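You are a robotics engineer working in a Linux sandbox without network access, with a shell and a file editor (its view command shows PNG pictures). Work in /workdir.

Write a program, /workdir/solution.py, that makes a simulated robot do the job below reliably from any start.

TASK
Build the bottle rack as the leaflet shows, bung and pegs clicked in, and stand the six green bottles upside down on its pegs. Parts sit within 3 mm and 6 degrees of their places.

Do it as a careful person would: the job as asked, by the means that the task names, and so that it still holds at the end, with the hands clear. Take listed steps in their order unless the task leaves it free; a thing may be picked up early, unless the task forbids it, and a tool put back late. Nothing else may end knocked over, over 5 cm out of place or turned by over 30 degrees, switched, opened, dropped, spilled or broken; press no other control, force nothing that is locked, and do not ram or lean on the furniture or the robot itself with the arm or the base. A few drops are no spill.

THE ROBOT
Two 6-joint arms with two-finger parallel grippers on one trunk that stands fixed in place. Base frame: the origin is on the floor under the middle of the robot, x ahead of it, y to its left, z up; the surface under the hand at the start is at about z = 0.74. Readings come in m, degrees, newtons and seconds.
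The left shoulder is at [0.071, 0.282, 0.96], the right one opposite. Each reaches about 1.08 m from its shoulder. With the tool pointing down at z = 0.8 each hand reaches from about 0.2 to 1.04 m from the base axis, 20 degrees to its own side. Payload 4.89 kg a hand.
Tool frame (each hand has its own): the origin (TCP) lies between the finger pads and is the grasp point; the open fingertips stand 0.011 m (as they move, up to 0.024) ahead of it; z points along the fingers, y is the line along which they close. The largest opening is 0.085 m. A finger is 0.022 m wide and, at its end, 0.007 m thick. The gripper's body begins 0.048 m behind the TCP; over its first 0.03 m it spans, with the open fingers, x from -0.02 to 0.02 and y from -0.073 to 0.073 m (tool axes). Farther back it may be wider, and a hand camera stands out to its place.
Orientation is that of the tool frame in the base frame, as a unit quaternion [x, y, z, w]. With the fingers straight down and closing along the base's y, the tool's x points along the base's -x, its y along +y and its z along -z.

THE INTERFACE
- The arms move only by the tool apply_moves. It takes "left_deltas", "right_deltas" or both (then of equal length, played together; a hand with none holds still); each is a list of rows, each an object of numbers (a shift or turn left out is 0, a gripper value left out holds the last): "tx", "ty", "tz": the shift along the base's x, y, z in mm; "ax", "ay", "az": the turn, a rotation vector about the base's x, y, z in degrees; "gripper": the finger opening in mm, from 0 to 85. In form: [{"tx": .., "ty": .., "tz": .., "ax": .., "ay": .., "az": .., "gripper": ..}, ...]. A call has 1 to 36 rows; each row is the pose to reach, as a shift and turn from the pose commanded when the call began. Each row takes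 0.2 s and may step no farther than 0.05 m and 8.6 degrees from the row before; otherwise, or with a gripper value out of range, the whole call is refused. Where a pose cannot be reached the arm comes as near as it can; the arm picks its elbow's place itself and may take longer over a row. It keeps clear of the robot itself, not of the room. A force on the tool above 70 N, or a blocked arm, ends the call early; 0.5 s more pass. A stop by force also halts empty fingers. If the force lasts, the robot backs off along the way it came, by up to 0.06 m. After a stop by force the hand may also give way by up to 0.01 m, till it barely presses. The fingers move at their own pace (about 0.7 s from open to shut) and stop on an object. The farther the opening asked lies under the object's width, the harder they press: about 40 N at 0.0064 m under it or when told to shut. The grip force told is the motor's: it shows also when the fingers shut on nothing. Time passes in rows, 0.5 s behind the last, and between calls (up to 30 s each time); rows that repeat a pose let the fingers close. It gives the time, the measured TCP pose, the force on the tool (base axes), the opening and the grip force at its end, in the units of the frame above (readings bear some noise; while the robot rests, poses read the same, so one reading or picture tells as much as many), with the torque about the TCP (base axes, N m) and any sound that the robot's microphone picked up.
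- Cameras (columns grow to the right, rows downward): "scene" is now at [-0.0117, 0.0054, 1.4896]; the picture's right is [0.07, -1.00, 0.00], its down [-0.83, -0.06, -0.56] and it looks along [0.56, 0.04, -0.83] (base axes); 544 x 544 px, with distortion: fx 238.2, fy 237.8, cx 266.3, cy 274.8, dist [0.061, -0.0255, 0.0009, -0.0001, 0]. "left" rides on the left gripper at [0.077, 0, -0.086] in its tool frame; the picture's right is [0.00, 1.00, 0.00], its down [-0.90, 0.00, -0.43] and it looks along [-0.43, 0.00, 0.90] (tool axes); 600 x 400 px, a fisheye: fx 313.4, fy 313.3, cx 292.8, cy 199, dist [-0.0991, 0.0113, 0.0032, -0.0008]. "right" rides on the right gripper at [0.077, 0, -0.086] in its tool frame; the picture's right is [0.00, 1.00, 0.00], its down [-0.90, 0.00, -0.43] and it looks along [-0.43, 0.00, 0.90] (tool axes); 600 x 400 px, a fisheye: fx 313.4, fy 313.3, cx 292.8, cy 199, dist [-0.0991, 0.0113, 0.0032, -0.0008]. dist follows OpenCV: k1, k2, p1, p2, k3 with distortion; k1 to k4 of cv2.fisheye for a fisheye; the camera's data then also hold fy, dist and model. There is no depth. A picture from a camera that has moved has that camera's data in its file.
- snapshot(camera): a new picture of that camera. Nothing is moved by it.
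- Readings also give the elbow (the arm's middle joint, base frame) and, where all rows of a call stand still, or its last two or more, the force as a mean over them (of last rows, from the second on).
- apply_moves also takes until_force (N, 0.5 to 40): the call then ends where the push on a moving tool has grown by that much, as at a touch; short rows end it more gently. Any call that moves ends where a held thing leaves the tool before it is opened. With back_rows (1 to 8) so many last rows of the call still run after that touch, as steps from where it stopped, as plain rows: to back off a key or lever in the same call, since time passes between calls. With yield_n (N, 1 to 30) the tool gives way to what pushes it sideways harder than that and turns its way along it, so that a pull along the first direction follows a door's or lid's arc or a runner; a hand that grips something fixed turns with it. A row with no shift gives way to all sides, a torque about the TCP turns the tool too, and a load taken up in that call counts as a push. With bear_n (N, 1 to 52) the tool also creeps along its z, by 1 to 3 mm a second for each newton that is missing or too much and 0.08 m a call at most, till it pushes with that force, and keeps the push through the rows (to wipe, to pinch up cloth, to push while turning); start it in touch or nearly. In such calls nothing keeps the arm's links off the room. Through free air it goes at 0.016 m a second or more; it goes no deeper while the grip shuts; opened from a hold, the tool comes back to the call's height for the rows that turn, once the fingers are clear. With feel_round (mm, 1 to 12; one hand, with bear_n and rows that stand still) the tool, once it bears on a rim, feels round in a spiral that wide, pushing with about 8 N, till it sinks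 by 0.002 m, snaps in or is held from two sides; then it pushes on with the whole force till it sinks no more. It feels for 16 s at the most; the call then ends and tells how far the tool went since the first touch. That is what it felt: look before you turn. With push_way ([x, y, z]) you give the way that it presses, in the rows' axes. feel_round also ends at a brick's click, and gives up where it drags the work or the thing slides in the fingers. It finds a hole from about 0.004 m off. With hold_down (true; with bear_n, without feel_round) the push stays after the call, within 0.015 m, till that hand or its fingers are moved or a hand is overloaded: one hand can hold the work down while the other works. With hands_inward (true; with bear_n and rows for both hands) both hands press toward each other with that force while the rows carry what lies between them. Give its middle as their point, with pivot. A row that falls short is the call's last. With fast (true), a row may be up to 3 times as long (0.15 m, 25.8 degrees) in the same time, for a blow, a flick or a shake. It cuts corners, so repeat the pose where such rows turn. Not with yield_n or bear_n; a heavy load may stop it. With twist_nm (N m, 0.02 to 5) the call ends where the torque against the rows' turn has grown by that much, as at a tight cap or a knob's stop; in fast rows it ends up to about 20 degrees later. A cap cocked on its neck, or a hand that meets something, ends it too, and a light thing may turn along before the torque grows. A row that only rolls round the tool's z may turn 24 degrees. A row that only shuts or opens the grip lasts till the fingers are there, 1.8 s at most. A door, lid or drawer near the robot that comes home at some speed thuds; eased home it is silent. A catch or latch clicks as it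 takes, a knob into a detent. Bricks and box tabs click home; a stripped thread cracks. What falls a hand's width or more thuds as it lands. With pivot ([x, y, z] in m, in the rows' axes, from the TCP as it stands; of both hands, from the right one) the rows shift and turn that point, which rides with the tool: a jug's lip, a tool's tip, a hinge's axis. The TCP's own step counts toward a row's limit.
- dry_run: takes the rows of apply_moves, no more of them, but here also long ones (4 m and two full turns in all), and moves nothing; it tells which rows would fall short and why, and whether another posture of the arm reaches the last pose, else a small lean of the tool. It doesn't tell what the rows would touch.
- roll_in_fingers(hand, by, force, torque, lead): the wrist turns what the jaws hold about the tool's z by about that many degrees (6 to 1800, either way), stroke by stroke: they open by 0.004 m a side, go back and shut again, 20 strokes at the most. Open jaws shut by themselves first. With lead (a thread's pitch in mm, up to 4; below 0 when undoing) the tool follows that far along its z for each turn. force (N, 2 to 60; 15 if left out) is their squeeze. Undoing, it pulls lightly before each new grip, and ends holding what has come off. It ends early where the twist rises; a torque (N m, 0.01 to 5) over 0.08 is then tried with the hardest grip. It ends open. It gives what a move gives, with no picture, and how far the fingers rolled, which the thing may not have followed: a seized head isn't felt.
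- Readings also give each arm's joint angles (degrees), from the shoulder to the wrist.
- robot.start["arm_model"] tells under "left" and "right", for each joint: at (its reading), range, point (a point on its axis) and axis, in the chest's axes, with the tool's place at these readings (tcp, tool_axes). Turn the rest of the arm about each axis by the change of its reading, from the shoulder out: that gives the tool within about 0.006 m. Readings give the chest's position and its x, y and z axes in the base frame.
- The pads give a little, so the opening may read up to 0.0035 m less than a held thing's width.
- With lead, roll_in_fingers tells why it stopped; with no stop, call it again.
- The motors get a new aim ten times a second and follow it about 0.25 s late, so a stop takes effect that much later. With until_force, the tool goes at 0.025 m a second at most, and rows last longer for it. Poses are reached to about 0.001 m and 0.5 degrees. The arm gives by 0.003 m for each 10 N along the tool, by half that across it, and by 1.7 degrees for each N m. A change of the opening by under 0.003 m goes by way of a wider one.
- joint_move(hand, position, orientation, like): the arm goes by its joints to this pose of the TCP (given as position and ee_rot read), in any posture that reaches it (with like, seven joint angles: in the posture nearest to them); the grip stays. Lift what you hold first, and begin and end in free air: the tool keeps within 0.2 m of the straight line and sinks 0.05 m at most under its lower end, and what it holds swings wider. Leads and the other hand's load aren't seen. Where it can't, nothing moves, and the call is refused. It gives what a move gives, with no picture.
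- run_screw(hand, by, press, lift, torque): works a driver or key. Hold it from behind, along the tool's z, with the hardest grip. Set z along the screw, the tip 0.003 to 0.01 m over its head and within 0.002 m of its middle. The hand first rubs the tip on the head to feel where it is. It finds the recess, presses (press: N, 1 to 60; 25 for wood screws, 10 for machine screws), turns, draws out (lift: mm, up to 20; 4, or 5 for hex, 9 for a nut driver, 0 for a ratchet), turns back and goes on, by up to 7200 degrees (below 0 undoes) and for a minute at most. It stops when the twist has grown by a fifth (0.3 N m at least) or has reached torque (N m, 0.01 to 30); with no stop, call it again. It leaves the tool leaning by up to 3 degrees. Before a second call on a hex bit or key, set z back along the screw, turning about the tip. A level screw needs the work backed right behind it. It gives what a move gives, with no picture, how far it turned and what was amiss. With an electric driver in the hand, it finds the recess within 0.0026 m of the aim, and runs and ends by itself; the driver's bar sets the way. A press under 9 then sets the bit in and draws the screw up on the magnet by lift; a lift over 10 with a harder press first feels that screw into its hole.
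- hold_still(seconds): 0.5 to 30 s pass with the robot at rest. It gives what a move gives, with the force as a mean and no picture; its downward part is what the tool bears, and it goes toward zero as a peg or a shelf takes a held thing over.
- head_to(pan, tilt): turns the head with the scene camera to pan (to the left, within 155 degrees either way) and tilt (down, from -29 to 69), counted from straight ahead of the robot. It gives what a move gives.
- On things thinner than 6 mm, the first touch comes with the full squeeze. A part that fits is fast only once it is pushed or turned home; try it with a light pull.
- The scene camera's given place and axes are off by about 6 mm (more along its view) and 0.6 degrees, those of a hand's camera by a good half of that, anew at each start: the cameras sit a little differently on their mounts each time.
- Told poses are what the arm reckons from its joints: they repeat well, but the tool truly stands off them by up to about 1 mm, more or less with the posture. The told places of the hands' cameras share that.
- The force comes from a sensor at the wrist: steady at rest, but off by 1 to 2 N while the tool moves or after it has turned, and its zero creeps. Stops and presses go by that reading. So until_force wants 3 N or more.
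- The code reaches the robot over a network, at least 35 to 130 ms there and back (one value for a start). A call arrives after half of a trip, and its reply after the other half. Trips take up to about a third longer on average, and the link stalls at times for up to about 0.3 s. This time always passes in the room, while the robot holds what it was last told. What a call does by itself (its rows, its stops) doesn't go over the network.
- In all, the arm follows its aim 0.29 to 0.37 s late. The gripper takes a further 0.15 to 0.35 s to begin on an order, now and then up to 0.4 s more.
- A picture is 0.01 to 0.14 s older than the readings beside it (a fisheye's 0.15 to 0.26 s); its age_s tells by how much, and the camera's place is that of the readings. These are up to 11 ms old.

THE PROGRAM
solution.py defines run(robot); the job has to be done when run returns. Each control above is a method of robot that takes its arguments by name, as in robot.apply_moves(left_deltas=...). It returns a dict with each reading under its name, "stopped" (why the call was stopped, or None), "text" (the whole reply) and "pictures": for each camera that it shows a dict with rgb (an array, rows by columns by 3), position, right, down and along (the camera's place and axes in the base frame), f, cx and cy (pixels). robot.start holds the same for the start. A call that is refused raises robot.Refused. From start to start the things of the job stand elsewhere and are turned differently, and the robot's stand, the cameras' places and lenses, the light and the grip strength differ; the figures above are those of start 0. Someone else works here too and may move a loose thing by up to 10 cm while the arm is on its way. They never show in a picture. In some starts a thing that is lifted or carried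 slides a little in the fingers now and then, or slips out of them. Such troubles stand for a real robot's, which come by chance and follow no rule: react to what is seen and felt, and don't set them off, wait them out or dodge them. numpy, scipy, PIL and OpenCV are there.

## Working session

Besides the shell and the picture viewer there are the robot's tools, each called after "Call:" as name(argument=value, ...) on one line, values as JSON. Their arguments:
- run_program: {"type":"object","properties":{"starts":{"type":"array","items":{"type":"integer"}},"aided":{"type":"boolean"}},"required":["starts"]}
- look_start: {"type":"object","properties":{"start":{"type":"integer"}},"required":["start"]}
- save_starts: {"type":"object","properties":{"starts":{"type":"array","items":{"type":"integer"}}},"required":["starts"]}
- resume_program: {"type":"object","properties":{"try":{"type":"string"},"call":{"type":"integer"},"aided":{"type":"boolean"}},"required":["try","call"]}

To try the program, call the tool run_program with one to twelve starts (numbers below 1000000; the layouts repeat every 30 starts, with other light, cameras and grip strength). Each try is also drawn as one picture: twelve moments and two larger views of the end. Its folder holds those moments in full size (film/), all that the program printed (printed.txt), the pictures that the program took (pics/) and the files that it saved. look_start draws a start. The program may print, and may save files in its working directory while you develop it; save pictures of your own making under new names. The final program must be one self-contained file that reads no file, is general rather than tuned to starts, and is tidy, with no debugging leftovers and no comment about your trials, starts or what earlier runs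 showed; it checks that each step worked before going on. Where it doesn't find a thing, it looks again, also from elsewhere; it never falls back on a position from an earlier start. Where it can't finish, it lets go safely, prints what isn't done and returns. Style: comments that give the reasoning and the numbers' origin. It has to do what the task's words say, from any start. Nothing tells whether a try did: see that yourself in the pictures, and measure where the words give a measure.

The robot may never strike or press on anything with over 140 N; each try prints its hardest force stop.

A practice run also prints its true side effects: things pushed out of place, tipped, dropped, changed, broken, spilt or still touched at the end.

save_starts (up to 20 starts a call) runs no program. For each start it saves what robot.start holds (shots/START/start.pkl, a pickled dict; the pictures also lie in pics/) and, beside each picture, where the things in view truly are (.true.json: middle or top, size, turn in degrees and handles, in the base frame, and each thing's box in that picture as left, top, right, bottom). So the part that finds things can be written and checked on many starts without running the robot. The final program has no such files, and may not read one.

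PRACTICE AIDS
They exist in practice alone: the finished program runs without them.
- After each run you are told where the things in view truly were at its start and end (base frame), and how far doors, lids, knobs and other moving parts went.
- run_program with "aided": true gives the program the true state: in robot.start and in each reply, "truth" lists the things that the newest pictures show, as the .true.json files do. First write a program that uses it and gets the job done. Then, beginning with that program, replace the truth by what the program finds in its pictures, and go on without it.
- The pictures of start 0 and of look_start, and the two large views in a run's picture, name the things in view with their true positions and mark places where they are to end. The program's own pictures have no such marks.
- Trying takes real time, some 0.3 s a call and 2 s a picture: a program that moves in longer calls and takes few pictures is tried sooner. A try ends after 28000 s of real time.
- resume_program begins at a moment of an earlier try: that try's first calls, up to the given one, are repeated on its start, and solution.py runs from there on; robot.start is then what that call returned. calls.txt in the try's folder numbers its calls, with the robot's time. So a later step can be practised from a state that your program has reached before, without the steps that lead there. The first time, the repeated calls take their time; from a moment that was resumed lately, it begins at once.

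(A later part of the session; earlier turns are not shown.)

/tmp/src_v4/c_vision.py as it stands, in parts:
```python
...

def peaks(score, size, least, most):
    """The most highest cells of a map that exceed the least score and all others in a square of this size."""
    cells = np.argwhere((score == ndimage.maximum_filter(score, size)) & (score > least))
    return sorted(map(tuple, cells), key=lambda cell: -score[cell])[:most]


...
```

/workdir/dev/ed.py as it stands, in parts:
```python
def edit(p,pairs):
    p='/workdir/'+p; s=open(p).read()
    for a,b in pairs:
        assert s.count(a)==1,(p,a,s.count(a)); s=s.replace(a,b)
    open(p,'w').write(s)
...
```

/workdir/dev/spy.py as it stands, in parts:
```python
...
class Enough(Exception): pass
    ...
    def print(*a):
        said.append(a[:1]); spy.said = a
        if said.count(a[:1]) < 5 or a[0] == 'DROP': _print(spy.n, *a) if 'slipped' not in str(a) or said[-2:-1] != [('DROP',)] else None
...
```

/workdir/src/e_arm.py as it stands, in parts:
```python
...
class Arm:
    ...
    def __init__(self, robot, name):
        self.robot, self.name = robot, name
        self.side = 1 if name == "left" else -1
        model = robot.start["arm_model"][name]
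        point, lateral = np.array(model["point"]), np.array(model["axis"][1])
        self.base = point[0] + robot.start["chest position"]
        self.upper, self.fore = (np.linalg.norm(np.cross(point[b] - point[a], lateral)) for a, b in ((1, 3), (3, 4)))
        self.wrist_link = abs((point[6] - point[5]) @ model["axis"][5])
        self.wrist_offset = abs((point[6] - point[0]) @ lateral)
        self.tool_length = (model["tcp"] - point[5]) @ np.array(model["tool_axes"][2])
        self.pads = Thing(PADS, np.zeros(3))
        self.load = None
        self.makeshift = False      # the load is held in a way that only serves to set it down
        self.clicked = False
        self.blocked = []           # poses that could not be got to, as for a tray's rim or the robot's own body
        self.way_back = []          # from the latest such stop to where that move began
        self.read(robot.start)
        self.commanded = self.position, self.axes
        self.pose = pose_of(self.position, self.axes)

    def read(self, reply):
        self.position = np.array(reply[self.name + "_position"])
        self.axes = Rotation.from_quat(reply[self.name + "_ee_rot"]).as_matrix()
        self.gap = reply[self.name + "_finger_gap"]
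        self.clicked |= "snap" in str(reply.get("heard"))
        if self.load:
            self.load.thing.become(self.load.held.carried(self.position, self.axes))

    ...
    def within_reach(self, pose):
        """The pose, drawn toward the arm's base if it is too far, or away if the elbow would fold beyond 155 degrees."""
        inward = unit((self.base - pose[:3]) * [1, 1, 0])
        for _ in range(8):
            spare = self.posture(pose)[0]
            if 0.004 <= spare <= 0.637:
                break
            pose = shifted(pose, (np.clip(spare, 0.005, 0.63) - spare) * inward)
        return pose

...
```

```bash
cd /workdir && cat src/f_bench.py
```

```text
# Keeping track of what is where

# What there is to find. Things with a colour of their own come first, as they hide parts of the others.
COUNTS = {BOTTLE: 6, PEG: 6, PAN: 1, LEAFLET: 1, RAIL: 2, BUNG: 1}
SAFE_Z = 1.11                         # the fingers pass 0.08 m over the leaflet, which is the tallest thing
# Places from which every part of the table is seen at least twice; each hand ends out of the other's way.
SURVEY = {"left": ((0.72, 0.35), (0.47, 0.15), (0.42, 0.5)),
          "right": ((0.72, -0.2), (0.72, -0.45), (0.47, -0.1), (0.42, -0.5))}


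class Seat:
    """A place in the rack, given on the thing in another seat, and the thing that is known to be in it."""

    def __init__(self, kind, base=None, offset=(0, 0, 0), axes=np.eye(3)):
        self.kind, self.base, self.local = kind, base, Thing(kind, offset, axes)
        self.thing = None

    def wanted(self):
        return self.local.carried(self.base.thing.foot, self.base.thing.axes)

    def holds(self, thing):
        """Whether a thing is in this seat. A rail between its ribs and a bottle round its peg have some
        1 mm of play and are off by 8 mm or more otherwise, which leaves room for the errors of measuring."""
        if thing is None or thing.kind is not self.kind or self.base.thing is None:
            return False
        ends = [(0.13, 0, 0), (-0.13, 0, 0)] if self.kind is RAIL else [UP * self.kind.height * 0.7]
        off = cdist(thing.at(ends), self.wanted().at(ends)).min(1).max()
        return off < (0.008 if self.kind is BOTTLE else 0.004) and abs(thing.tilt - self.local.tilt) < 9


class Bench:
    """What is believed to stand where, and the looking that keeps it true."""

    def __init__(self, arms):
        self.arms, self.things, self.surveys = arms, [], 0
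        self.homes = []             # the loose things as they were first seen
        self.bare = []              # points on the table that are well clear of trays and edges
        self.mirages = []           # finds that a close look has refuted
        self.doubted = []           # things, as they stood when a close picture failed to show them
        self.hemmed = []            # things for which room is being made
        self.pan = Seat(PAN)
        rails = [Seat(RAIL, self.pan, offset) for offset in RAIL_SEATS]
        pegs = [[Seat(PEG, rail, (x, 0, PEG_SEAT_Z)) for x in STUDS] for rail in rails]
        bottles = [[Seat(BOTTLE, peg, UP * (BOTTLE_SEAT_Z + BOTTLE.height), about("x", 180)) for peg in row]
                   for row in pegs]
        self.steps = {"the bung": [Seat(BUNG, self.pan, BUNG_SEAT)],
                      "the first rail": rails[:1], "the second rail": rails[1:],
                      "the first row of pegs": pegs[0], "the second row of pegs": pegs[1],
                      "the first row of bottles": bottles[0], "the second row of bottles": bottles[1]}
        self.seats = [seat for step in self.steps.values() for seat in step]

    def besides(self, thing):
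        return [other for other in self.things if other is not thing]

    def loose(self):
        fixed = [seat.thing for seat in self.seats] + [arm.load.thing for arm in self.arms if arm.load]
        return [thing for thing in self.things if thing not in fixed]

    def missing(self):
        counts = {kind: count - sum(thing.kind is kind for thing in self.things) for kind, count in COUNTS.items()}
        return {kind: count for kind, count in counts.items() if count}

    def resting_places(self, thing):
        """(cost, place) options to put a thing down: upright where one of its kind has stood, on bare table, or
        where the rails have lain, in a tray that it cannot roll out of. There it may also be left in another way,
        to be taken anew. A bottle, being wider than a rail, goes between the two rails' places."""
        kind, others = thing.kind, spheres_of(self.besides(thing))
        places = [(0, home) for home in self.homes if home.kind is kind and home.tilt < 1]
        spots = [[home.at((x, 0, 0)) for x in (0, 0.06, -0.06)] for home in self.homes
                 if home.kind is RAIL and (kind is not BOTTLE or home.lowest > TABLE_Z + FLOOR / 2)]
        if kind is RAIL:
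            places += [(36, Thing(RAIL, home.foot, home.axes @ about("x", 180)).put_on(home.foot))
                       for _, home in places]
        else:
            places += [(4, Thing(kind, spot)) for spot in sorted(self.bare, key=lambda at: apart(at, thing.foot))[:30]]
            # Lying, it points to the middle of the arms' reach, as the hand that stands it up leans that way.
            places += [(tilt / 5, Thing(kind, spot, about("ZY", [180 * (spot[0] > 0.6) + turn, tilt])).put_on(spot))
                       for spot in (np.mean(spots, 0) if spots and kind is BOTTLE else np.reshape(spots, (-1, 3)))
                       for tilt in {BUNG: (0,), PEG: (0, 98), BOTTLE: (0, 90, 180)}[kind]
                       for turn in ((30, -30) if tilt % 180 else (0,))]
        # The open hand needs 0.075 m to either side of what it takes.
        rooms = [(cost, place, clearance(place.spheres(), others)) for cost, place in places
                 if clearance(place.spheres(), spheres_of(self.hemmed)) > 0.08]
        ample = 0.14 if kind is BUNG else 0.07      # the bung may topple and then need a leaning hand
        return [(cost + max(0, ample - room) / 0.01 + 5 * apart(place.foot, thing.foot), place)
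                for cost, place, room in rooms if room > 0.005]

    def update(self, thing, measured):
        """Take a new measure of a thing; what is seated on it goes along."""
        thing.become(measured)
        for seat in self.seats:
            if seat.thing and seat.base.thing is thing:
                self.update(seat.thing, seat.wanted())

    def make_way_for(self, worker=None, goal=None):
        """Take the other hands aside, and farther if the worker is or comes near. A load stays over the table."""
        for arm in self.arms:
            x, y, slant = (self.pan.thing.foot[0], 0.4, arm.pose[4]) if arm.load else (0.42, 0.5, 0)
            aside = arm.within_reach(pose_at((x, arm.side * y, SAFE_Z), 0, slant))
            if worker and not arm.load:
                body = np.vstack([worker.spheres(pose, 0) for pose in (worker.pose, goal) if pose is not None])
                if min(apart(aside, sphere) for sphere in body) < 0.2:
                    aside = shifted(aside, (-0.16, arm.side * 0.08, 0.05))
            if arm is not worker and np.linalg.norm(arm.position - aside[:3]) > 0.01:
                arm.travel(aside, self.things)

    def survey(self):
        """Look over the whole table with both hands, from other places each time."""
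        ahead, yaw = ((0, 0), (0.1, 40), (-0.06, -40))[self.surveys % 3]
        views = []
        for arm in self.arms:
            if self.surveys:
                self.make_way_for(arm)
            own = []
            for x, y in SURVEY[arm.name]:
                arm.travel(arm.within_reach(pose_at((x + ahead, y, SAFE_Z), yaw)), self.things, 0.085, SAFE_Z)
                own.append(arm.look())
            if not arm.pads.convincing:
                arm.pads = max(arm.pads, seeming_pads(own), key=lambda pads: pads.convincing)
                for view in own:
                    view.calibrate(arm.pads)
            views += own
        self.review(views, REACH)
        self.surveys += 1
        points = grid(REACH, 0.01, 0)
        room = ndimage.distance_transform_edt(vote(views, "blue", points, self.things) > 0.4, 0.01)
        self.bare = points[::3, ::3][room[::3, ::3] > 0.04]
        self.homes += [copy.copy(thing) for thing in self.loose() if not overlaps(thing, self.homes)
                       and sum(home.kind is thing.kind for home in self.homes) < COUNTS[thing.kind]]

    def look_round(self, point, distance):
        """Pictures of a place from three sides, taken with a free hand from this far if there is room."""
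        arm = min(self.arms, key=lambda arm: (bool(arm.load), apart(arm.position, point)))
        point, views = np.r_[point[:2], TABLE_Z], []
        for side in (-60, 0, 60):
            aims = [pose_at(point, heading_of(point - arm.base) + side * share, slant)
                    for share in (1, 0.6, 1.4) for slant in (-10, 0, 10, 20, 30)]
            options = [(abs(aim[4]) / 10 + abs(aim[3] - aims[0][3]) / 8 + 30 * more,
                        shifted(aim, -axes_of(aim) @ (CAMERA_AT + CAMERA_ALONG * (distance + more))))
                       for aim in aims for more in (0, 0.04, 0.08, 0.12, 0.16)]
            pose = arm.choose(options, 0.085, 0, self.things)
            if pose is not None:
                self.make_way_for(arm, pose)
                arm.travel(pose, self.things, 0.085)
                views.append(arm.look())
        return views

    def inspect(self, point):
        """Review what is round a place, and the whole table if something stays missing.
        From 0.36 m a picture takes in the whole pan, at about 1 mm a pixel."""
        views = self.look_round(point, 0.36)
        if len(views) > 1:
            self.review(views, square(point, 0.3))
        if self.missing() and not any(arm.load for arm in self.arms):
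            self.survey()
        if self.missing():
            self.mirages.clear()

    def examine(self, thing):
        """Find a small thing anew from close by, to tell how it lies and on what."""
        views, thing.tumbled = self.look_round(thing.middle, 0.2), False
        if len(views) > 1:
            found = find(thing.kind, views, square(thing.middle, thing.kind.height + 0.03), self.besides(thing))
            if found:
                thing.become(found[0])
            elif self.doubt(thing):
                self.things.remove(thing)
                self.mirages.append(thing)
                raise Setback("a close look shows no %s where one was seen" % thing.kind.name)

    def doubt(self, thing):
        """Whether it counts that a close picture fails to show a thing. It does not if the thing has since been
        seen anew in that place, for then it was hidden by the hand's shadow or by a neighbour."""
        first = not overlaps(thing, self.doubted)
        self.doubted.append(copy.copy(thing))
        return first

    def review(self, views, area):
        """Bring the beliefs in line with pictures of an area: drop what is not there, find what is missing."""
        loose = self.loose()
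        for thing in sorted(self.things, key=lambda thing: (thing.kind in ROUND, thing.kind is RAIL)):
            within = all(area[:2] < thing.foot[:2]) and all(thing.foot[:2] < area[2:])
            if within and thing.kind is not LEAFLET and (thing in loose or thing.kind is RAIL):
                seen = fit(thing, views, (3, 3, 0, 0, 0, 1), self.besides(thing), 2.5 if thing.kind is RAIL else 4)
                if seen.seen > 1 and seen.certain and thing.tilt < 1:
                    self.update(thing, seen)
                elif thing.kind is PAN:
                    self.follow_pan(seen, views)
                elif seen.seen > 1.3 and thing in loose:
                    self.things.remove(thing)
        self.review_bottles_on_pegs(views)
        for kind, count in self.missing().items():
            # An open drain is as dark as the bung, and must not be taken for it.
            drains = [fit(drain_of(pan), views, (2, 2, 0, 0, 0, 0)) for pan in self.things if pan.kind is PAN]
            decoys = self.mirages + [drain for drain in drains if drain.certain or not self.surveys]
            for thing in find(kind, views, area, self.things + decoys, count):
                thing.tumbled = thing.tilt > 1 or self.surveys > 0
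                self.things.append(self.take_pan(thing, views) if kind is PAN else thing)
        for seat in self.seats:
            if seat.thing is None and seat.kind in (RAIL, BOTTLE):
                seat.thing = next(filter(seat.holds, self.loose()), None)

    def review_bottles_on_pegs(self, views):
        """See that the bottles on the rack are still there, and whether a missing one has dropped onto a peg."""
        for seat in self.seats:
            if seat.kind is BOTTLE and seat.thing:
                if sum(view.lacks(seat.thing, self.besides(seat.thing)) for view in views) > 1:
                    self.things.remove(seat.thing)
                    seat.thing = None
            elif seat.kind is BOTTLE and seat.base.thing and BOTTLE in self.missing():
                seen = fit(seat.wanted(), views, (2, 2, 0, 1, 1, 0), self.besides(seat.base.thing))
                if seen.seen > 0.5 and seen.convincing:
                    seat.thing = seat.wanted()
                    self.things.append(seat.thing)

    def take_pan(self, found, views):
        """Turn the pan's x toward its drain, which its outline does not tell."""
        ways = [Thing(PAN, found.foot, found.axes @ about("z", turn)) for turn in (0, 180)]
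        self.pan.thing = max(ways, key=lambda way: fit(drain_of(way), views, (2, 2, 0, 0, 0, 0), self.things).match)
        return self.pan.thing

    def follow_pan(self, in_place, views):
        """A pan that fits badly in its place is partly covered, or has been shifted; a tray farther off is not it."""
        pan = self.pan.thing
        found = find(PAN, views, square(pan.foot, 0.3), self.besides(pan))
        best = max([in_place] + [other for other in found if apart(other.foot, pan.foot) < 0.15],
                   key=lambda other: other.match)
        if best.convincing and best.seen > 1:
            self.update(pan, Thing(PAN, best.foot, about("z", pan.yaw + wrap(best.yaw - pan.yaw, 180))))

    def confirm(self, target, view):
        """Measure the target, if any, anew in a close picture, and see that the things round it are still there."""
        gone = [thing for thing in self.loose() if thing.kind in ROUND and thing is not target
                and apart(thing.foot, view.tool[0]) < 0.3 and view.lacks(thing, self.besides(thing))]
        if target:
            seen = refit(target, view, self.besides(target))
            if seen.seen > 0.25 and seen.convincing:
                self.update(target, seen)
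            elif seen.seen > 0.25:
                gone.insert(0, target)
        gone = list(filter(self.doubt, gone))
        if gone:
            raise Setback("a %s is not where it was seen" % gone[0].kind.name)
```

```bash
cd /workdir && cat src/g_job.py
```

```text
# Ways to take and to put things

# The width at which a thing is taken, the opening to come with, the rise from which the fingers clear it,
# whether work can go on with this grip or the thing must be put down first, and the (cost, pose) options.
Grip = namedtuple("Grip", "width opening rise direct poses")
LET_GO = 0.012                        # by so much the fingers open from a thing that they have put down


def upright_grip(thing, width, opening, rise, floor, lead, slants, direct=True):
    """A grip from above, with the pads' lowest corner at floor over the thing's foot and its axis
    crossing the pads by lead ahead of the TCP. The first of the slants is preferred. A rail may be
    taken a little off its middle, to keep the knuckles from a neighbour."""
    yaws, shifts = ((0, 180), (0, 0.02, -0.02, 0.04, -0.04)) if thing.kind is RAIL else (range(0, 360, 10), (0,))
    poses = []
    for slant, yaw, shift in itertools.product(slants, yaws, shifts):
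        sine, cosine = np.sin(np.radians(slant)), np.cos(np.radians(slant))
        point = thing.at((shift, 0, floor + (fingertip(width) - lead) * cosine + 0.011 * abs(sine)))
        axes = thing.axes @ axes_of(pose_at(point, yaw, slant))
        poses.append((2 * slants.index(slant) + 50 * abs(shift), pose_of(point - lead * axes[:, 2], axes)))
    return Grip(width, opening, rise, direct, poses)


def fallen_grip(thing, width, opening, rise, heights, depth, slants=(-150, 150)):
    """A grip across a fallen thing at one of the heights along its axis, with the pads' lowest corner by up to
    depth under it. The slants count from its axis: the smaller they are, the easier it is to stand it up."""
    poses = []
    for height, yaw, slant in itertools.product(heights, (0, 180), range(slants[0], slants[1] + 1, 5)):
        point = thing.along(height)
        axes = thing.axes @ axes_of(pose_at(point, yaw, slant))
        sine, cosine = axes[2, 0], -axes[2, 2]
        if cosine < 0.5:
            continue
        inset = min(0.018, min(depth, point[2] - thing.lowest - 0.002) / (cosine + abs(sine)))
        tcp = point - axes @ (-np.sign(sine) * np.clip(0.011 - inset, 0, 0.02 * abs(sine)), 0, fingertip(width) - inset)
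        palm = np.c_[tcp + [(0.02, 0, -0.048), (-0.02, 0, -0.048)] @ axes.T, (0, 0)]
        if clearance(palm, thing.spheres()) > 0:
            poses.append((abs(slant) / 20 + 3 * (1 - cosine) + 3 * heights.index(height), pose_of(tcp, axes)))
    return Grip(width, opening, rise, False, poses)


def rail_grips(rail):
    if rail.tilt < 50:
        return [upright_grip(rail, 0.046, opening, 0.05, 0.007, 0.016, (0, 15, -15), rail.tilt < 1)
                for opening in ((0.054,) if rail.tilt < 1 else (0.07, 0.054))]
    if rail.tilt > 130:
        # With a slant of 30 degrees it can be handed over just like a bottle, which turns it.
        as_it_lies = Thing(RAIL, rail.along(0.014), rail.axes @ about("x", 180))
        return [upright_grip(as_it_lies, 0.046, 0.064, 0.05, 0.002, 0.016, (30,)),
                upright_grip(as_it_lies, 0.046, 0.056, 0.05, 0.005, 0.016, (0, 15, -15), False)]
    side = np.sign(rail.axes[2, 1])
    as_it_lies = Thing(RAIL, rail.at((0, -side * 0.023, 0.007)), rail.axes @ about("x", -90 * side))
    return [upright_grip(as_it_lies, 0.014, 0.04, 0.05, 0.03, 0.016, (0, 15, -15), False)]


def grips_for(thing):
    """The ways to take a thing as it stands or lies, the best first."""
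    if thing.kind is RAIL:
        return rail_grips(thing)
    if thing.tilt < 20:
        # The slant takes the palm off the top of a peg or bottle, and gives the camera a view of its foot.
        how = {BUNG: (0.0125, 0.04, 0.04, 0.0125, 0.012, (0, 15, 25)),      # by its knob
               PEG: (0.015, 0.04, 0.065, 0.034, 0.0, (25, 15, 35)),
               BOTTLE: (0.026, 0.06, 0.05, 0.1265, 0.007, (30,))}           # by its neck
        return [upright_grip(thing, *how[thing.kind])]
    if thing.kind is BOTTLE:
        return [fallen_grip(thing, 0.056, 0.074, 0.08, (0.07,), 0.026, (-70, 60)),
                fallen_grip(thing, 0.056, 0.07, 0.08, (0.08,), 0.026, (65, 85)),
                fallen_grip(thing, 0.056, 0.064, 0.08, (0.06, 0.08, 0.04, 0.015), 0.01)]
    if thing.kind is PEG:
        # The upper half of its foot stands out above a rail or a rim that its shaft lies against.
        return [fallen_grip(thing, 0.015, 0.03, 0.05, (0.038,), 0.01, (-60, 50)),
                fallen_grip(thing, 0.015, 0.026, 0.05, (0.034,), 0.01, (-120, 120)),
                fallen_grip(thing, 0.03, 0.042, 0.05, (0.006,), 0.005),
                fallen_grip(thing, 0.03, 0.042, 0.05, (0.006,), -0.0005)]
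    # The bung is taken by its flange or, being as long as it is wide, in whatever way there is room for.
    shifts = 0.005 * np.array([(0, 0, 0), (1, 0, 0), (-1, 0, 0), (0, 1, 0), (0, -1, 0), (0, 0, 1), (0, 0, 2)])
    return ([fallen_grip(thing, 0.022, 0.036, 0.04, (0.0085,), 0.007, (-most, most)) for most in (50, 150)]
            + [upright_grip(Thing(BUNG, foot), 0.022, 0.038, 0.04, 0.003, 0.016, (0, 20, 35), False)
               for foot in np.r_[thing.middle[:2], thing.lowest] + shifts])


def placings(load, wanted, cost=0.0):
    """The (cost, pose) options that bring a load to where it is wanted, as it sits in the fingers now. Close over
    the table the hand can only lean so far; a rail then drops flat from the tilt that is left, and the bung
    either stands or topples into a new try."""
    leans = {BUNG: [(45, 20, 360), (45, 0, 360), (20, 10, 360)], RAIL: [(40, 45, 55)]}.get(wanted.kind, [(90, 10, 2)])
    turns = range(0, 360, 180 if wanted.kind is RAIL else 360 if 20 < wanted.tilt < 160 else 10)
    for (slant, swing, tolerance), turn in itertools.product(leans, turns):
        exact = pose_of(np.zeros(3), about("z", turn) @ wanted.axes @ load.held.axes.T)
        pose = np.r_[exact[:4], np.clip(exact[4:], (-slant, -swing), (slant, swing))]
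        tilt, carried = np.linalg.norm(exact - pose), load.held.carried(pose[:3], axes_of(pose))
        if tilt <= tolerance:
            resting = carried.put_on(np.r_[wanted.middle[:2], wanted.lowest])
            yield cost + tilt / 5, shifted(pose, resting.foot - carried.foot)


# The job


class Job:
    """Works through the leaflet one move at a time. Each move is chosen from what the hands hold
    and the seats lack, so after a setback the work goes on from whatever state the pictures show."""

    def __init__(self, robot):
        self.robot = robot
        self.arms = self.left, self.right = Arm(robot, "left"), Arm(robot, "right")
        self.bench = Bench(self.arms)
        self.focus = None             # the place of the latest work
        self.misfits = set()          # (thing, seat) pairs that went home without a click
        self.fumbles = []             # numbers of the grips that have failed since one held
        self.push = 15                # N; twice what a click takes

    def build(self):
        moves, troubled, most_done = 0, False, 0
        # Trying every peg on a stud takes up to 11 moves, and getting a fallen thing back about 8.
        while moves < 45:
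            empty = [[seat for seat in step if seat.thing is None] for step in self.bench.steps.values()]
            moves, done = moves + 1, len(self.bench.seats) - sum(map(len, empty))
            if done > most_done:
                moves, most_done = 0, done
                self.bench.doubted.clear()
            try:
                if troubled:
                    self.recover()
                    troubled = False
                elif self.bench.missing() and self.bench.surveys < 2:
                    self.bench.survey()
                elif any(empty):
                    self.advance(next(filter(None, empty)))
                else:
                    self.bench.inspect(self.bench.pan.thing.foot)
                    if all(seat.thing for seat in self.bench.seats):
                        return
            except (Setback, self.robot.Refused) as setback:
                print("Setback: %s." % setback)
                troubled = True

    def recover(self):
        """Let what fell come to rest, free the empty hands, and see how things stand."""
        reply = self.robot.hold_still(seconds=3)
        for arm in self.arms:
            arm.read(reply)
            arm.take_measured_pose()
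            arm.has_lost_load()
            arm.back_off()
        for thing in [thing for thing in self.bench.things if thing.lost]:
            self.bench.things.remove(thing)
            self.focus = thing.middle
        self.free_empty_hands()
        if self.focus is None:
            self.bench.survey()
        else:
            self.bench.inspect(self.focus)

    def free_empty_hands(self):
        """Open the fingers from whatever they have caught, and draw back a hand that reaches in sideways."""
        for arm in self.arms:
            if not arm.load and arm.gap < 0.08:
                arm.release(arm.gap + 0.015)
            if not arm.load and abs(arm.pose[5]) > 45:
                arm.move(shifted(arm.pose, (0, arm.side * 0.08, 0)))

    def advance(self, seats):
        """Make the next move toward filling one of these seats, the farthest first."""
        if PAN in self.bench.missing():
            raise Setback("the pan is not in sight")
        seats = sorted(seats, key=lambda seat: -apart(seat.wanted().foot, self.right.base))

        def seats_for(thing):
            return [seat for seat in seats if seat.kind is thing.kind and (thing, seat) not in self.misfits]

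        useless = [arm for arm in self.arms if arm.load and (arm.makeshift or not seats_for(arm.load.thing))]
        if useless:
            self.set_down(useless[0])
        elif self.right.load:
            seat = seats_for(self.right.load.thing)[0]
            {BUNG: self.click_in, RAIL: self.lay_rail, PEG: self.click_in, BOTTLE: self.stand_on_peg}[seat.kind](seat)
        elif self.left.load:
            self.hand_over()
        else:
            if self.misfits and not any(map(seats_for, self.bench.loose())):
                self.misfits.clear()
                self.push = min(self.push + 5, 30)
            self.fetch(seats[0].kind, list(filter(seats_for, self.bench.loose())))

    def approach(self, arm, target, options, gaps, rise):
        """Bring the hand by the rise over the best of the poses that options() gives, with room for the fingers
        at these gaps, and measure the target and the load from there. Returns that pose as corrected."""
        for _ in range(3):
            pose = arm.choose(options(), gaps, rise, self.bench.besides(target))
            if pose is None:
                raise Setback("the %s hand has no room or no reach" % arm.name)
            self.focus = pose[:3]
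            self.bench.make_way_for(arm, pose)
            arm.travel(shifted(pose, UP * rise), self.bench.things, None if arm.load else np.max(gaps))
            view = arm.look()
            if arm.load:
                arm.measure_load(view, self.bench.besides(arm.load.thing))
            self.bench.confirm(target, view)
            corrected = min((option for _, option in options()), default=pose, key=lambda option:
                            angle_between(axes_of(option), axes_of(pose)) + 1000 * apart(option, pose))
            corrected[3] = pose[3] + wrap(corrected[3] - pose[3])
            if apart(corrected, pose) < 0.006:
                return corrected
        raise Setback("the measures under the %s hand do not settle" % arm.name)

    def fetch(self, kind, fitting):
        """Pick up what has fallen, since it may lie in the way, or else the nearest of the fitting
        things. If none of them can be got at, pick up a neighbour that hems them in."""
        loose = [thing for thing in self.bench.loose() if thing.kind not in (PAN, LEAFLET)]
        needed = [thing for thing in loose if thing.tilt > 1]
        needed += sorted((thing for thing in fitting if thing not in needed),
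                         key=lambda thing: (not thing.tumbled, apart(thing.foot, self.bench.pan.thing.foot)))
        neighbours = [thing for thing in loose
                      if thing not in needed and clearance(thing.spheres(), spheres_of(needed)) < 0.05]
        for thing in needed + neighbours:
            if thing.tumbled and thing.kind in (BUNG, PEG):
                self.bench.examine(thing)
            self.bench.hemmed = needed if thing in neighbours else []
            if self.take(thing):
                return
        raise Setback("no %s is within sight and reach" % kind.name)

    def take(self, thing):
        """Lift a thing, if there is room and reach. What the hand that needs it cannot get,
        the other one takes, to put it down in a better place. Grips that failed are tried last."""
        user, helper = self.arms if thing.kind is BOTTLE or thing.kind is RAIL and thing.tilt > 130 else self.arms[::-1]
        grips, others = grips_for(thing), self.bench.besides(thing)
        for number, arm in itertools.product(sorted(range(len(grips)), key=self.fumbles.count), (user, helper)):
            width, opening, rise, direct, poses = grips[number]
            pose = arm.choose(poses, (opening, width), rise, others)
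            if pose is None:
                continue
            arm.makeshift = arm is helper or not direct or bool(self.bench.hemmed)
            load = Load(thing, thing.relative_to(pose[:3], axes_of(pose)), width)
            if arm.makeshift and arm.choose(self.ways_down(load), width + LET_GO, 0.04, others) is None:
                continue
            pose = self.approach(arm, thing, lambda: grips_for(thing)[number].poses, (opening, width), rise)
            self.fumbles.append(number)
            if arm.lower(pose, 8) > 0.005:
                arm.blocked.append(pose)
                raise Setback("something is in the way of the %s hand" % arm.name)
            arm.grip(thing, width)
            arm.lift(rise)
            self.fumbles.clear()
            return True
        return False

    def ways_down(self, load):
        return [option for cost, place in self.bench.resting_places(load.thing)
                for option in placings(load, place, cost)]

    def set_down(self, arm):
        """Put the load on a free place near by, upright if the grip allows."""
        thing, opening = arm.load.thing, arm.load.gap + LET_GO
        pose = self.approach(arm, None, lambda: self.ways_down(arm.load), opening, 0.04)
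        if arm.lower(shifted(pose, -UP * 0.006), 4) > 0.025:
            raise Setback("something is in the way of a %s" % thing.kind.name)
        arm.release(opening)
        thing.become(min((place for _, place in self.bench.resting_places(thing)),
                         key=lambda place: 1000 * apart(place.foot, thing.foot) + abs(place.tilt - thing.tilt)))
        thing.tumbled = arm.makeshift
        arm.lift(0.06)

    def click_in(self, seat):
        """Press the bung or a peg home. Pegs look alike but do not each catch on every stud, so one that goes
        down in silence is drawn off again. One that stays high has missed: the chamfers take in 2 mm."""
        arm, thing = self.right, self.right.load.thing
        for nudge in ((0, 0), (0.002, 0), (-0.002, 0), (0, 0.002), (0, -0.002)):
            pose = self.approach(arm, seat.base.thing, lambda: placings(arm.load, seat.wanted()), 0.035, 0.05)
            arm.clicked = False
            arm.move_exactly(shifted(pose, about("z", pose[3]) @ (*nudge, 0.013)))      # studs are 9 mm high
            arm.play([arm.pose], settle=12, bear_n=self.push, push_way=[0, 0, -1])
            if arm.clicked:
                self.let_go_in(seat, 0.035)
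                return
            home = thing.kind is PEG and arm.position[2] - pose[2] < 0.004
            arm.lift(0.03)
            if home:
                break
        self.misfits.add((thing, seat))

    def let_go_in(self, seat, opening):
        seat.thing = self.right.load.thing
        self.right.release(opening)
        seat.thing.become(seat.wanted())
        self.right.lift(0.05, settle=1)

    def lay_rail(self, seat):
        """Lower a rail between its ribs, whose chamfers take in 3 mm. It hides the pan's ends from the camera, so
        if it stays high it is tried to either side along its length. It counts as seated once pictures show it so."""
        arm, rail = self.right, self.right.load.thing
        pose = self.approach(arm, seat.base.thing, lambda: placings(arm.load, seat.wanted()), 0.056, 0.04)
        for nudge in (0, -0.003, 0.003, 0):
            nudged = shifted(pose, about("z", pose[3]) @ (nudge, 0, 0))
            arm.move_exactly(shifted(nudged, UP * 0.017))
            if arm.lower(shifted(nudged, -UP * 0.003), 8) < 0.007:
                break
        if arm.position[2] - pose[2] > 0.011:      # higher than on top of the ribs
            raise Setback("something is in the way of a rail")
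        arm.release(0.056)
        rail.become(seat.wanted())
        arm.lift(0.04)
        self.bench.inspect(self.bench.pan.thing.foot)
        if seat.thing is None:
            raise Setback("a rail has not gone down between its ribs")

    def hand_over(self):
        """Pass a bottle, or a rail that has overturned, from the left hand to the right, level and above the
        rack. Both close vertically, since a bottle's weight would turn it between pads that closed sideways."""
        left, right, thing = self.left, self.right, self.left.load.thing
        # Over the table, within the left arm's reach, and 20 degrees off the right wrist's singularity.
        self.focus = place = np.array([np.clip(self.bench.pan.thing.foot[0], 0.52, 0.6), 0.1, 1.02])
        left.travel(pose_at(place + UP * 0.1, 110, 30), self.bench.things)
        right.travel(pose_at(place + (0, -0.37, 0.04), 0, 30), self.bench.things, 0.085)
        left.move(pose_at(place, 180, 30, 90))
        left.makeshift = True      # if this fails, a new grip is more promising than a repeat
        if thing.kind is BOTTLE:
            right.move(pose_at(thing.along(-0.068), 0, 30, 90), settle=2)
            seen = fit(thing, [right.look()], (2, 5, 1, 1, 0, 4), blur=8, pivot=left.position)
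            if not seen.convincing:
                raise Setback("the bottle in the left hand is not where it should be")
            thing.become(seen)
            point, width = thing.along(0.012), 0.056
        else:
            # As deep as the left hand's fingers and beside them, on the side of the rail's middle.
            to_middle = thing.along(0.007) - place
            point, width = place + (np.copysign(0.04, to_middle[0]), 2 * to_middle[1], 0), 0.046
            right.move(pose_at(point - (0, 0.08, 0), 0, 30, 90))
        right.move_exactly(pose_at(point, 0, 30, 90))
        right.makeshift = thing.kind is RAIL
        right.grip(thing, width)
        left.release(0.06)
        left.move(shifted(left.pose, (0, 0.08, 0)))
        self.bench.make_way_for(right)
        right.move(pose_at(place + (0, -0.17, 0.09), 0, 30))

    def stand_on_peg(self, seat):
        """Lower a bottle over its peg until its mouth is felt to land, and see that it stays when let go."""
        arm, bottle = self.right, self.right.load.thing
        pose = self.approach(arm, seat.base.thing, lambda: placings(arm.load, seat.wanted()), 0.068, 0.09)
        arm.move_exactly(shifted(pose, UP * 0.076))      # the peg reaches 67 mm into the bottle
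        arm.lower(shifted(pose, -UP * 0.016), 6)
        # Its length in the fingers is only known to 7 mm, being seen end-on.
        if not -0.014 < arm.position[2] - pose[2] < 0.012:
            arm.move(shifted(pose, UP * 0.09), 0.01)
            raise Setback("a bottle has not landed on the foot of its peg")
        self.let_go_in(seat, 0.068)
        if arm.look().lacks(bottle, self.bench.besides(bottle)):
            seat.thing, bottle.lost = None, True
            raise Setback("a bottle has not stayed on its peg")

    def finish(self):
        """Put down what the hands hold, take them clear, and tell how far the job got."""
        for arm in self.arms:
            for way in (self.set_down, self.set_down, self.set_down_below):
                with contextlib.suppress(Setback, self.robot.Refused):
                    if arm.load:
                        way(arm)
        with contextlib.suppress(Setback, self.robot.Refused):
            self.free_empty_hands()
            self.bench.make_way_for()
        undone = [name for name, seats in self.bench.steps.items() if not all(seat.thing for seat in seats)]
        print("Not done: %s." % ", ".join(undone) if undone else "The rack is built and holds the six bottles.")

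    @staticmethod
    def set_down_below(arm):
        arm.lower(shifted(arm.pose, UP * (TABLE_Z - arm.load.thing.lowest)), 4)
        arm.release(arm.load.gap + LET_GO)


def run(robot):
    job = Job(robot)
    try:
        job.build()
    finally:
        job.finish()
```

```bash
cd /workdir && python - <<'E'
exec(open('dev/ed.py').read())
edit('src/e_arm.py',[('"""The pose, drawn toward the arm\'s base if it is too far, or away if the elbow would fold beyond 155 degrees."""',
 '"""The pose, drawn in if it is too far, or pushed out if the elbow would fold beyond 155 degrees."""'),
 ("# poses that could not be got to, as for a tray's rim or the robot's own body","# poses that a tray's rim, the robot's own body or the like has barred")])
edit('src/c_vision.py',[('def peaks(score, size, least, most):\n    """The most highest cells of a map that exceed the least score and all others in a square of this size."""',
 'def peaks(score, size, least, count):\n    """Up to count cells of a map, best first, that exceed the least score and top a square of this size."""'),
 ("key=lambda cell: -score[cell])[:most]","key=lambda cell: -score[cell])[:count]")])
E
sh dev/build.sh && awk 'length>120' solution.py | wc -l && time python dev/smoke.py 3 | tail -5
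python - <<'E'
import ast,collections
src=open('/workdir/solution.py').read()
t=ast.parse(src)
names=collections.Counter()
for n in ast.walk(t):
    if isinstance(n,ast.Name) and isinstance(n.ctx,ast.Load): names[n.id]+=1
    if isinstance(n,ast.Attribute) and isinstance(n.ctx,ast.Load): names[n.attr]+=1
for n in ast.walk(t):
    if isinstance(n,(ast.FunctionDef,ast.ClassDef)) and not names[n.name]: print('unused def',n.name)
    if isinstance(n,ast.Name) and isinstance(n.ctx,ast.Store) and not names[n.id] and n.id!='_': print('unused var',n.id,n.lineno)
    if isinstance(n,ast.Attribute) and isinstance(n.ctx,ast.Store) and not names[n.attr]: print('unused attr',n.attr,n.lineno)
    if isinstance(n,(ast.Import,ast.ImportFrom)):
        for a in n.names:
            if not names[(a.asname or a.name)]: print('unused import',a.name)
for f in ast.walk(t):
    if isinstance(f,ast.FunctionDef):
        loads={n.id for n in ast.walk(f) if isinstance(n,ast.Name) and isinstance(n.ctx,ast.Load)}
        for a in f.args.args:
            if a.arg not in loads: print('unused arg',f.name,a.arg)
        for n in ast.walk(f):
            if isinstance(n,ast.Name) and isinstance(n.ctx,ast.Store) and n.id not in loads and n.id!='_': print('unused local',f.name,n.id)
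E
```

```text
built
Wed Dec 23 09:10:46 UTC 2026
0
3 0 OK  bad 1 time 589 calls 295 pics 60 cpu 10 minroom 0.0176 rail 28
      266 BAD posture left [ 0.45  0.35  0.9  -0.   30.   -0.  ] 0.638 False
unused def __init__
unused def __init__
unused def __init__
unused def __init__
unused def __init__
unused def __init__
unused def __init__
real	0m10.763s
user	0m10.749s
sys	0m0.206s
```

```bash
cd /workdir && rm -rf /tmp/src_v5 && cp -r src /tmp/src_v5 && md5sum solution.py
```

```text
012b70924076655a5f47b0babcec9de7  solution.py
```

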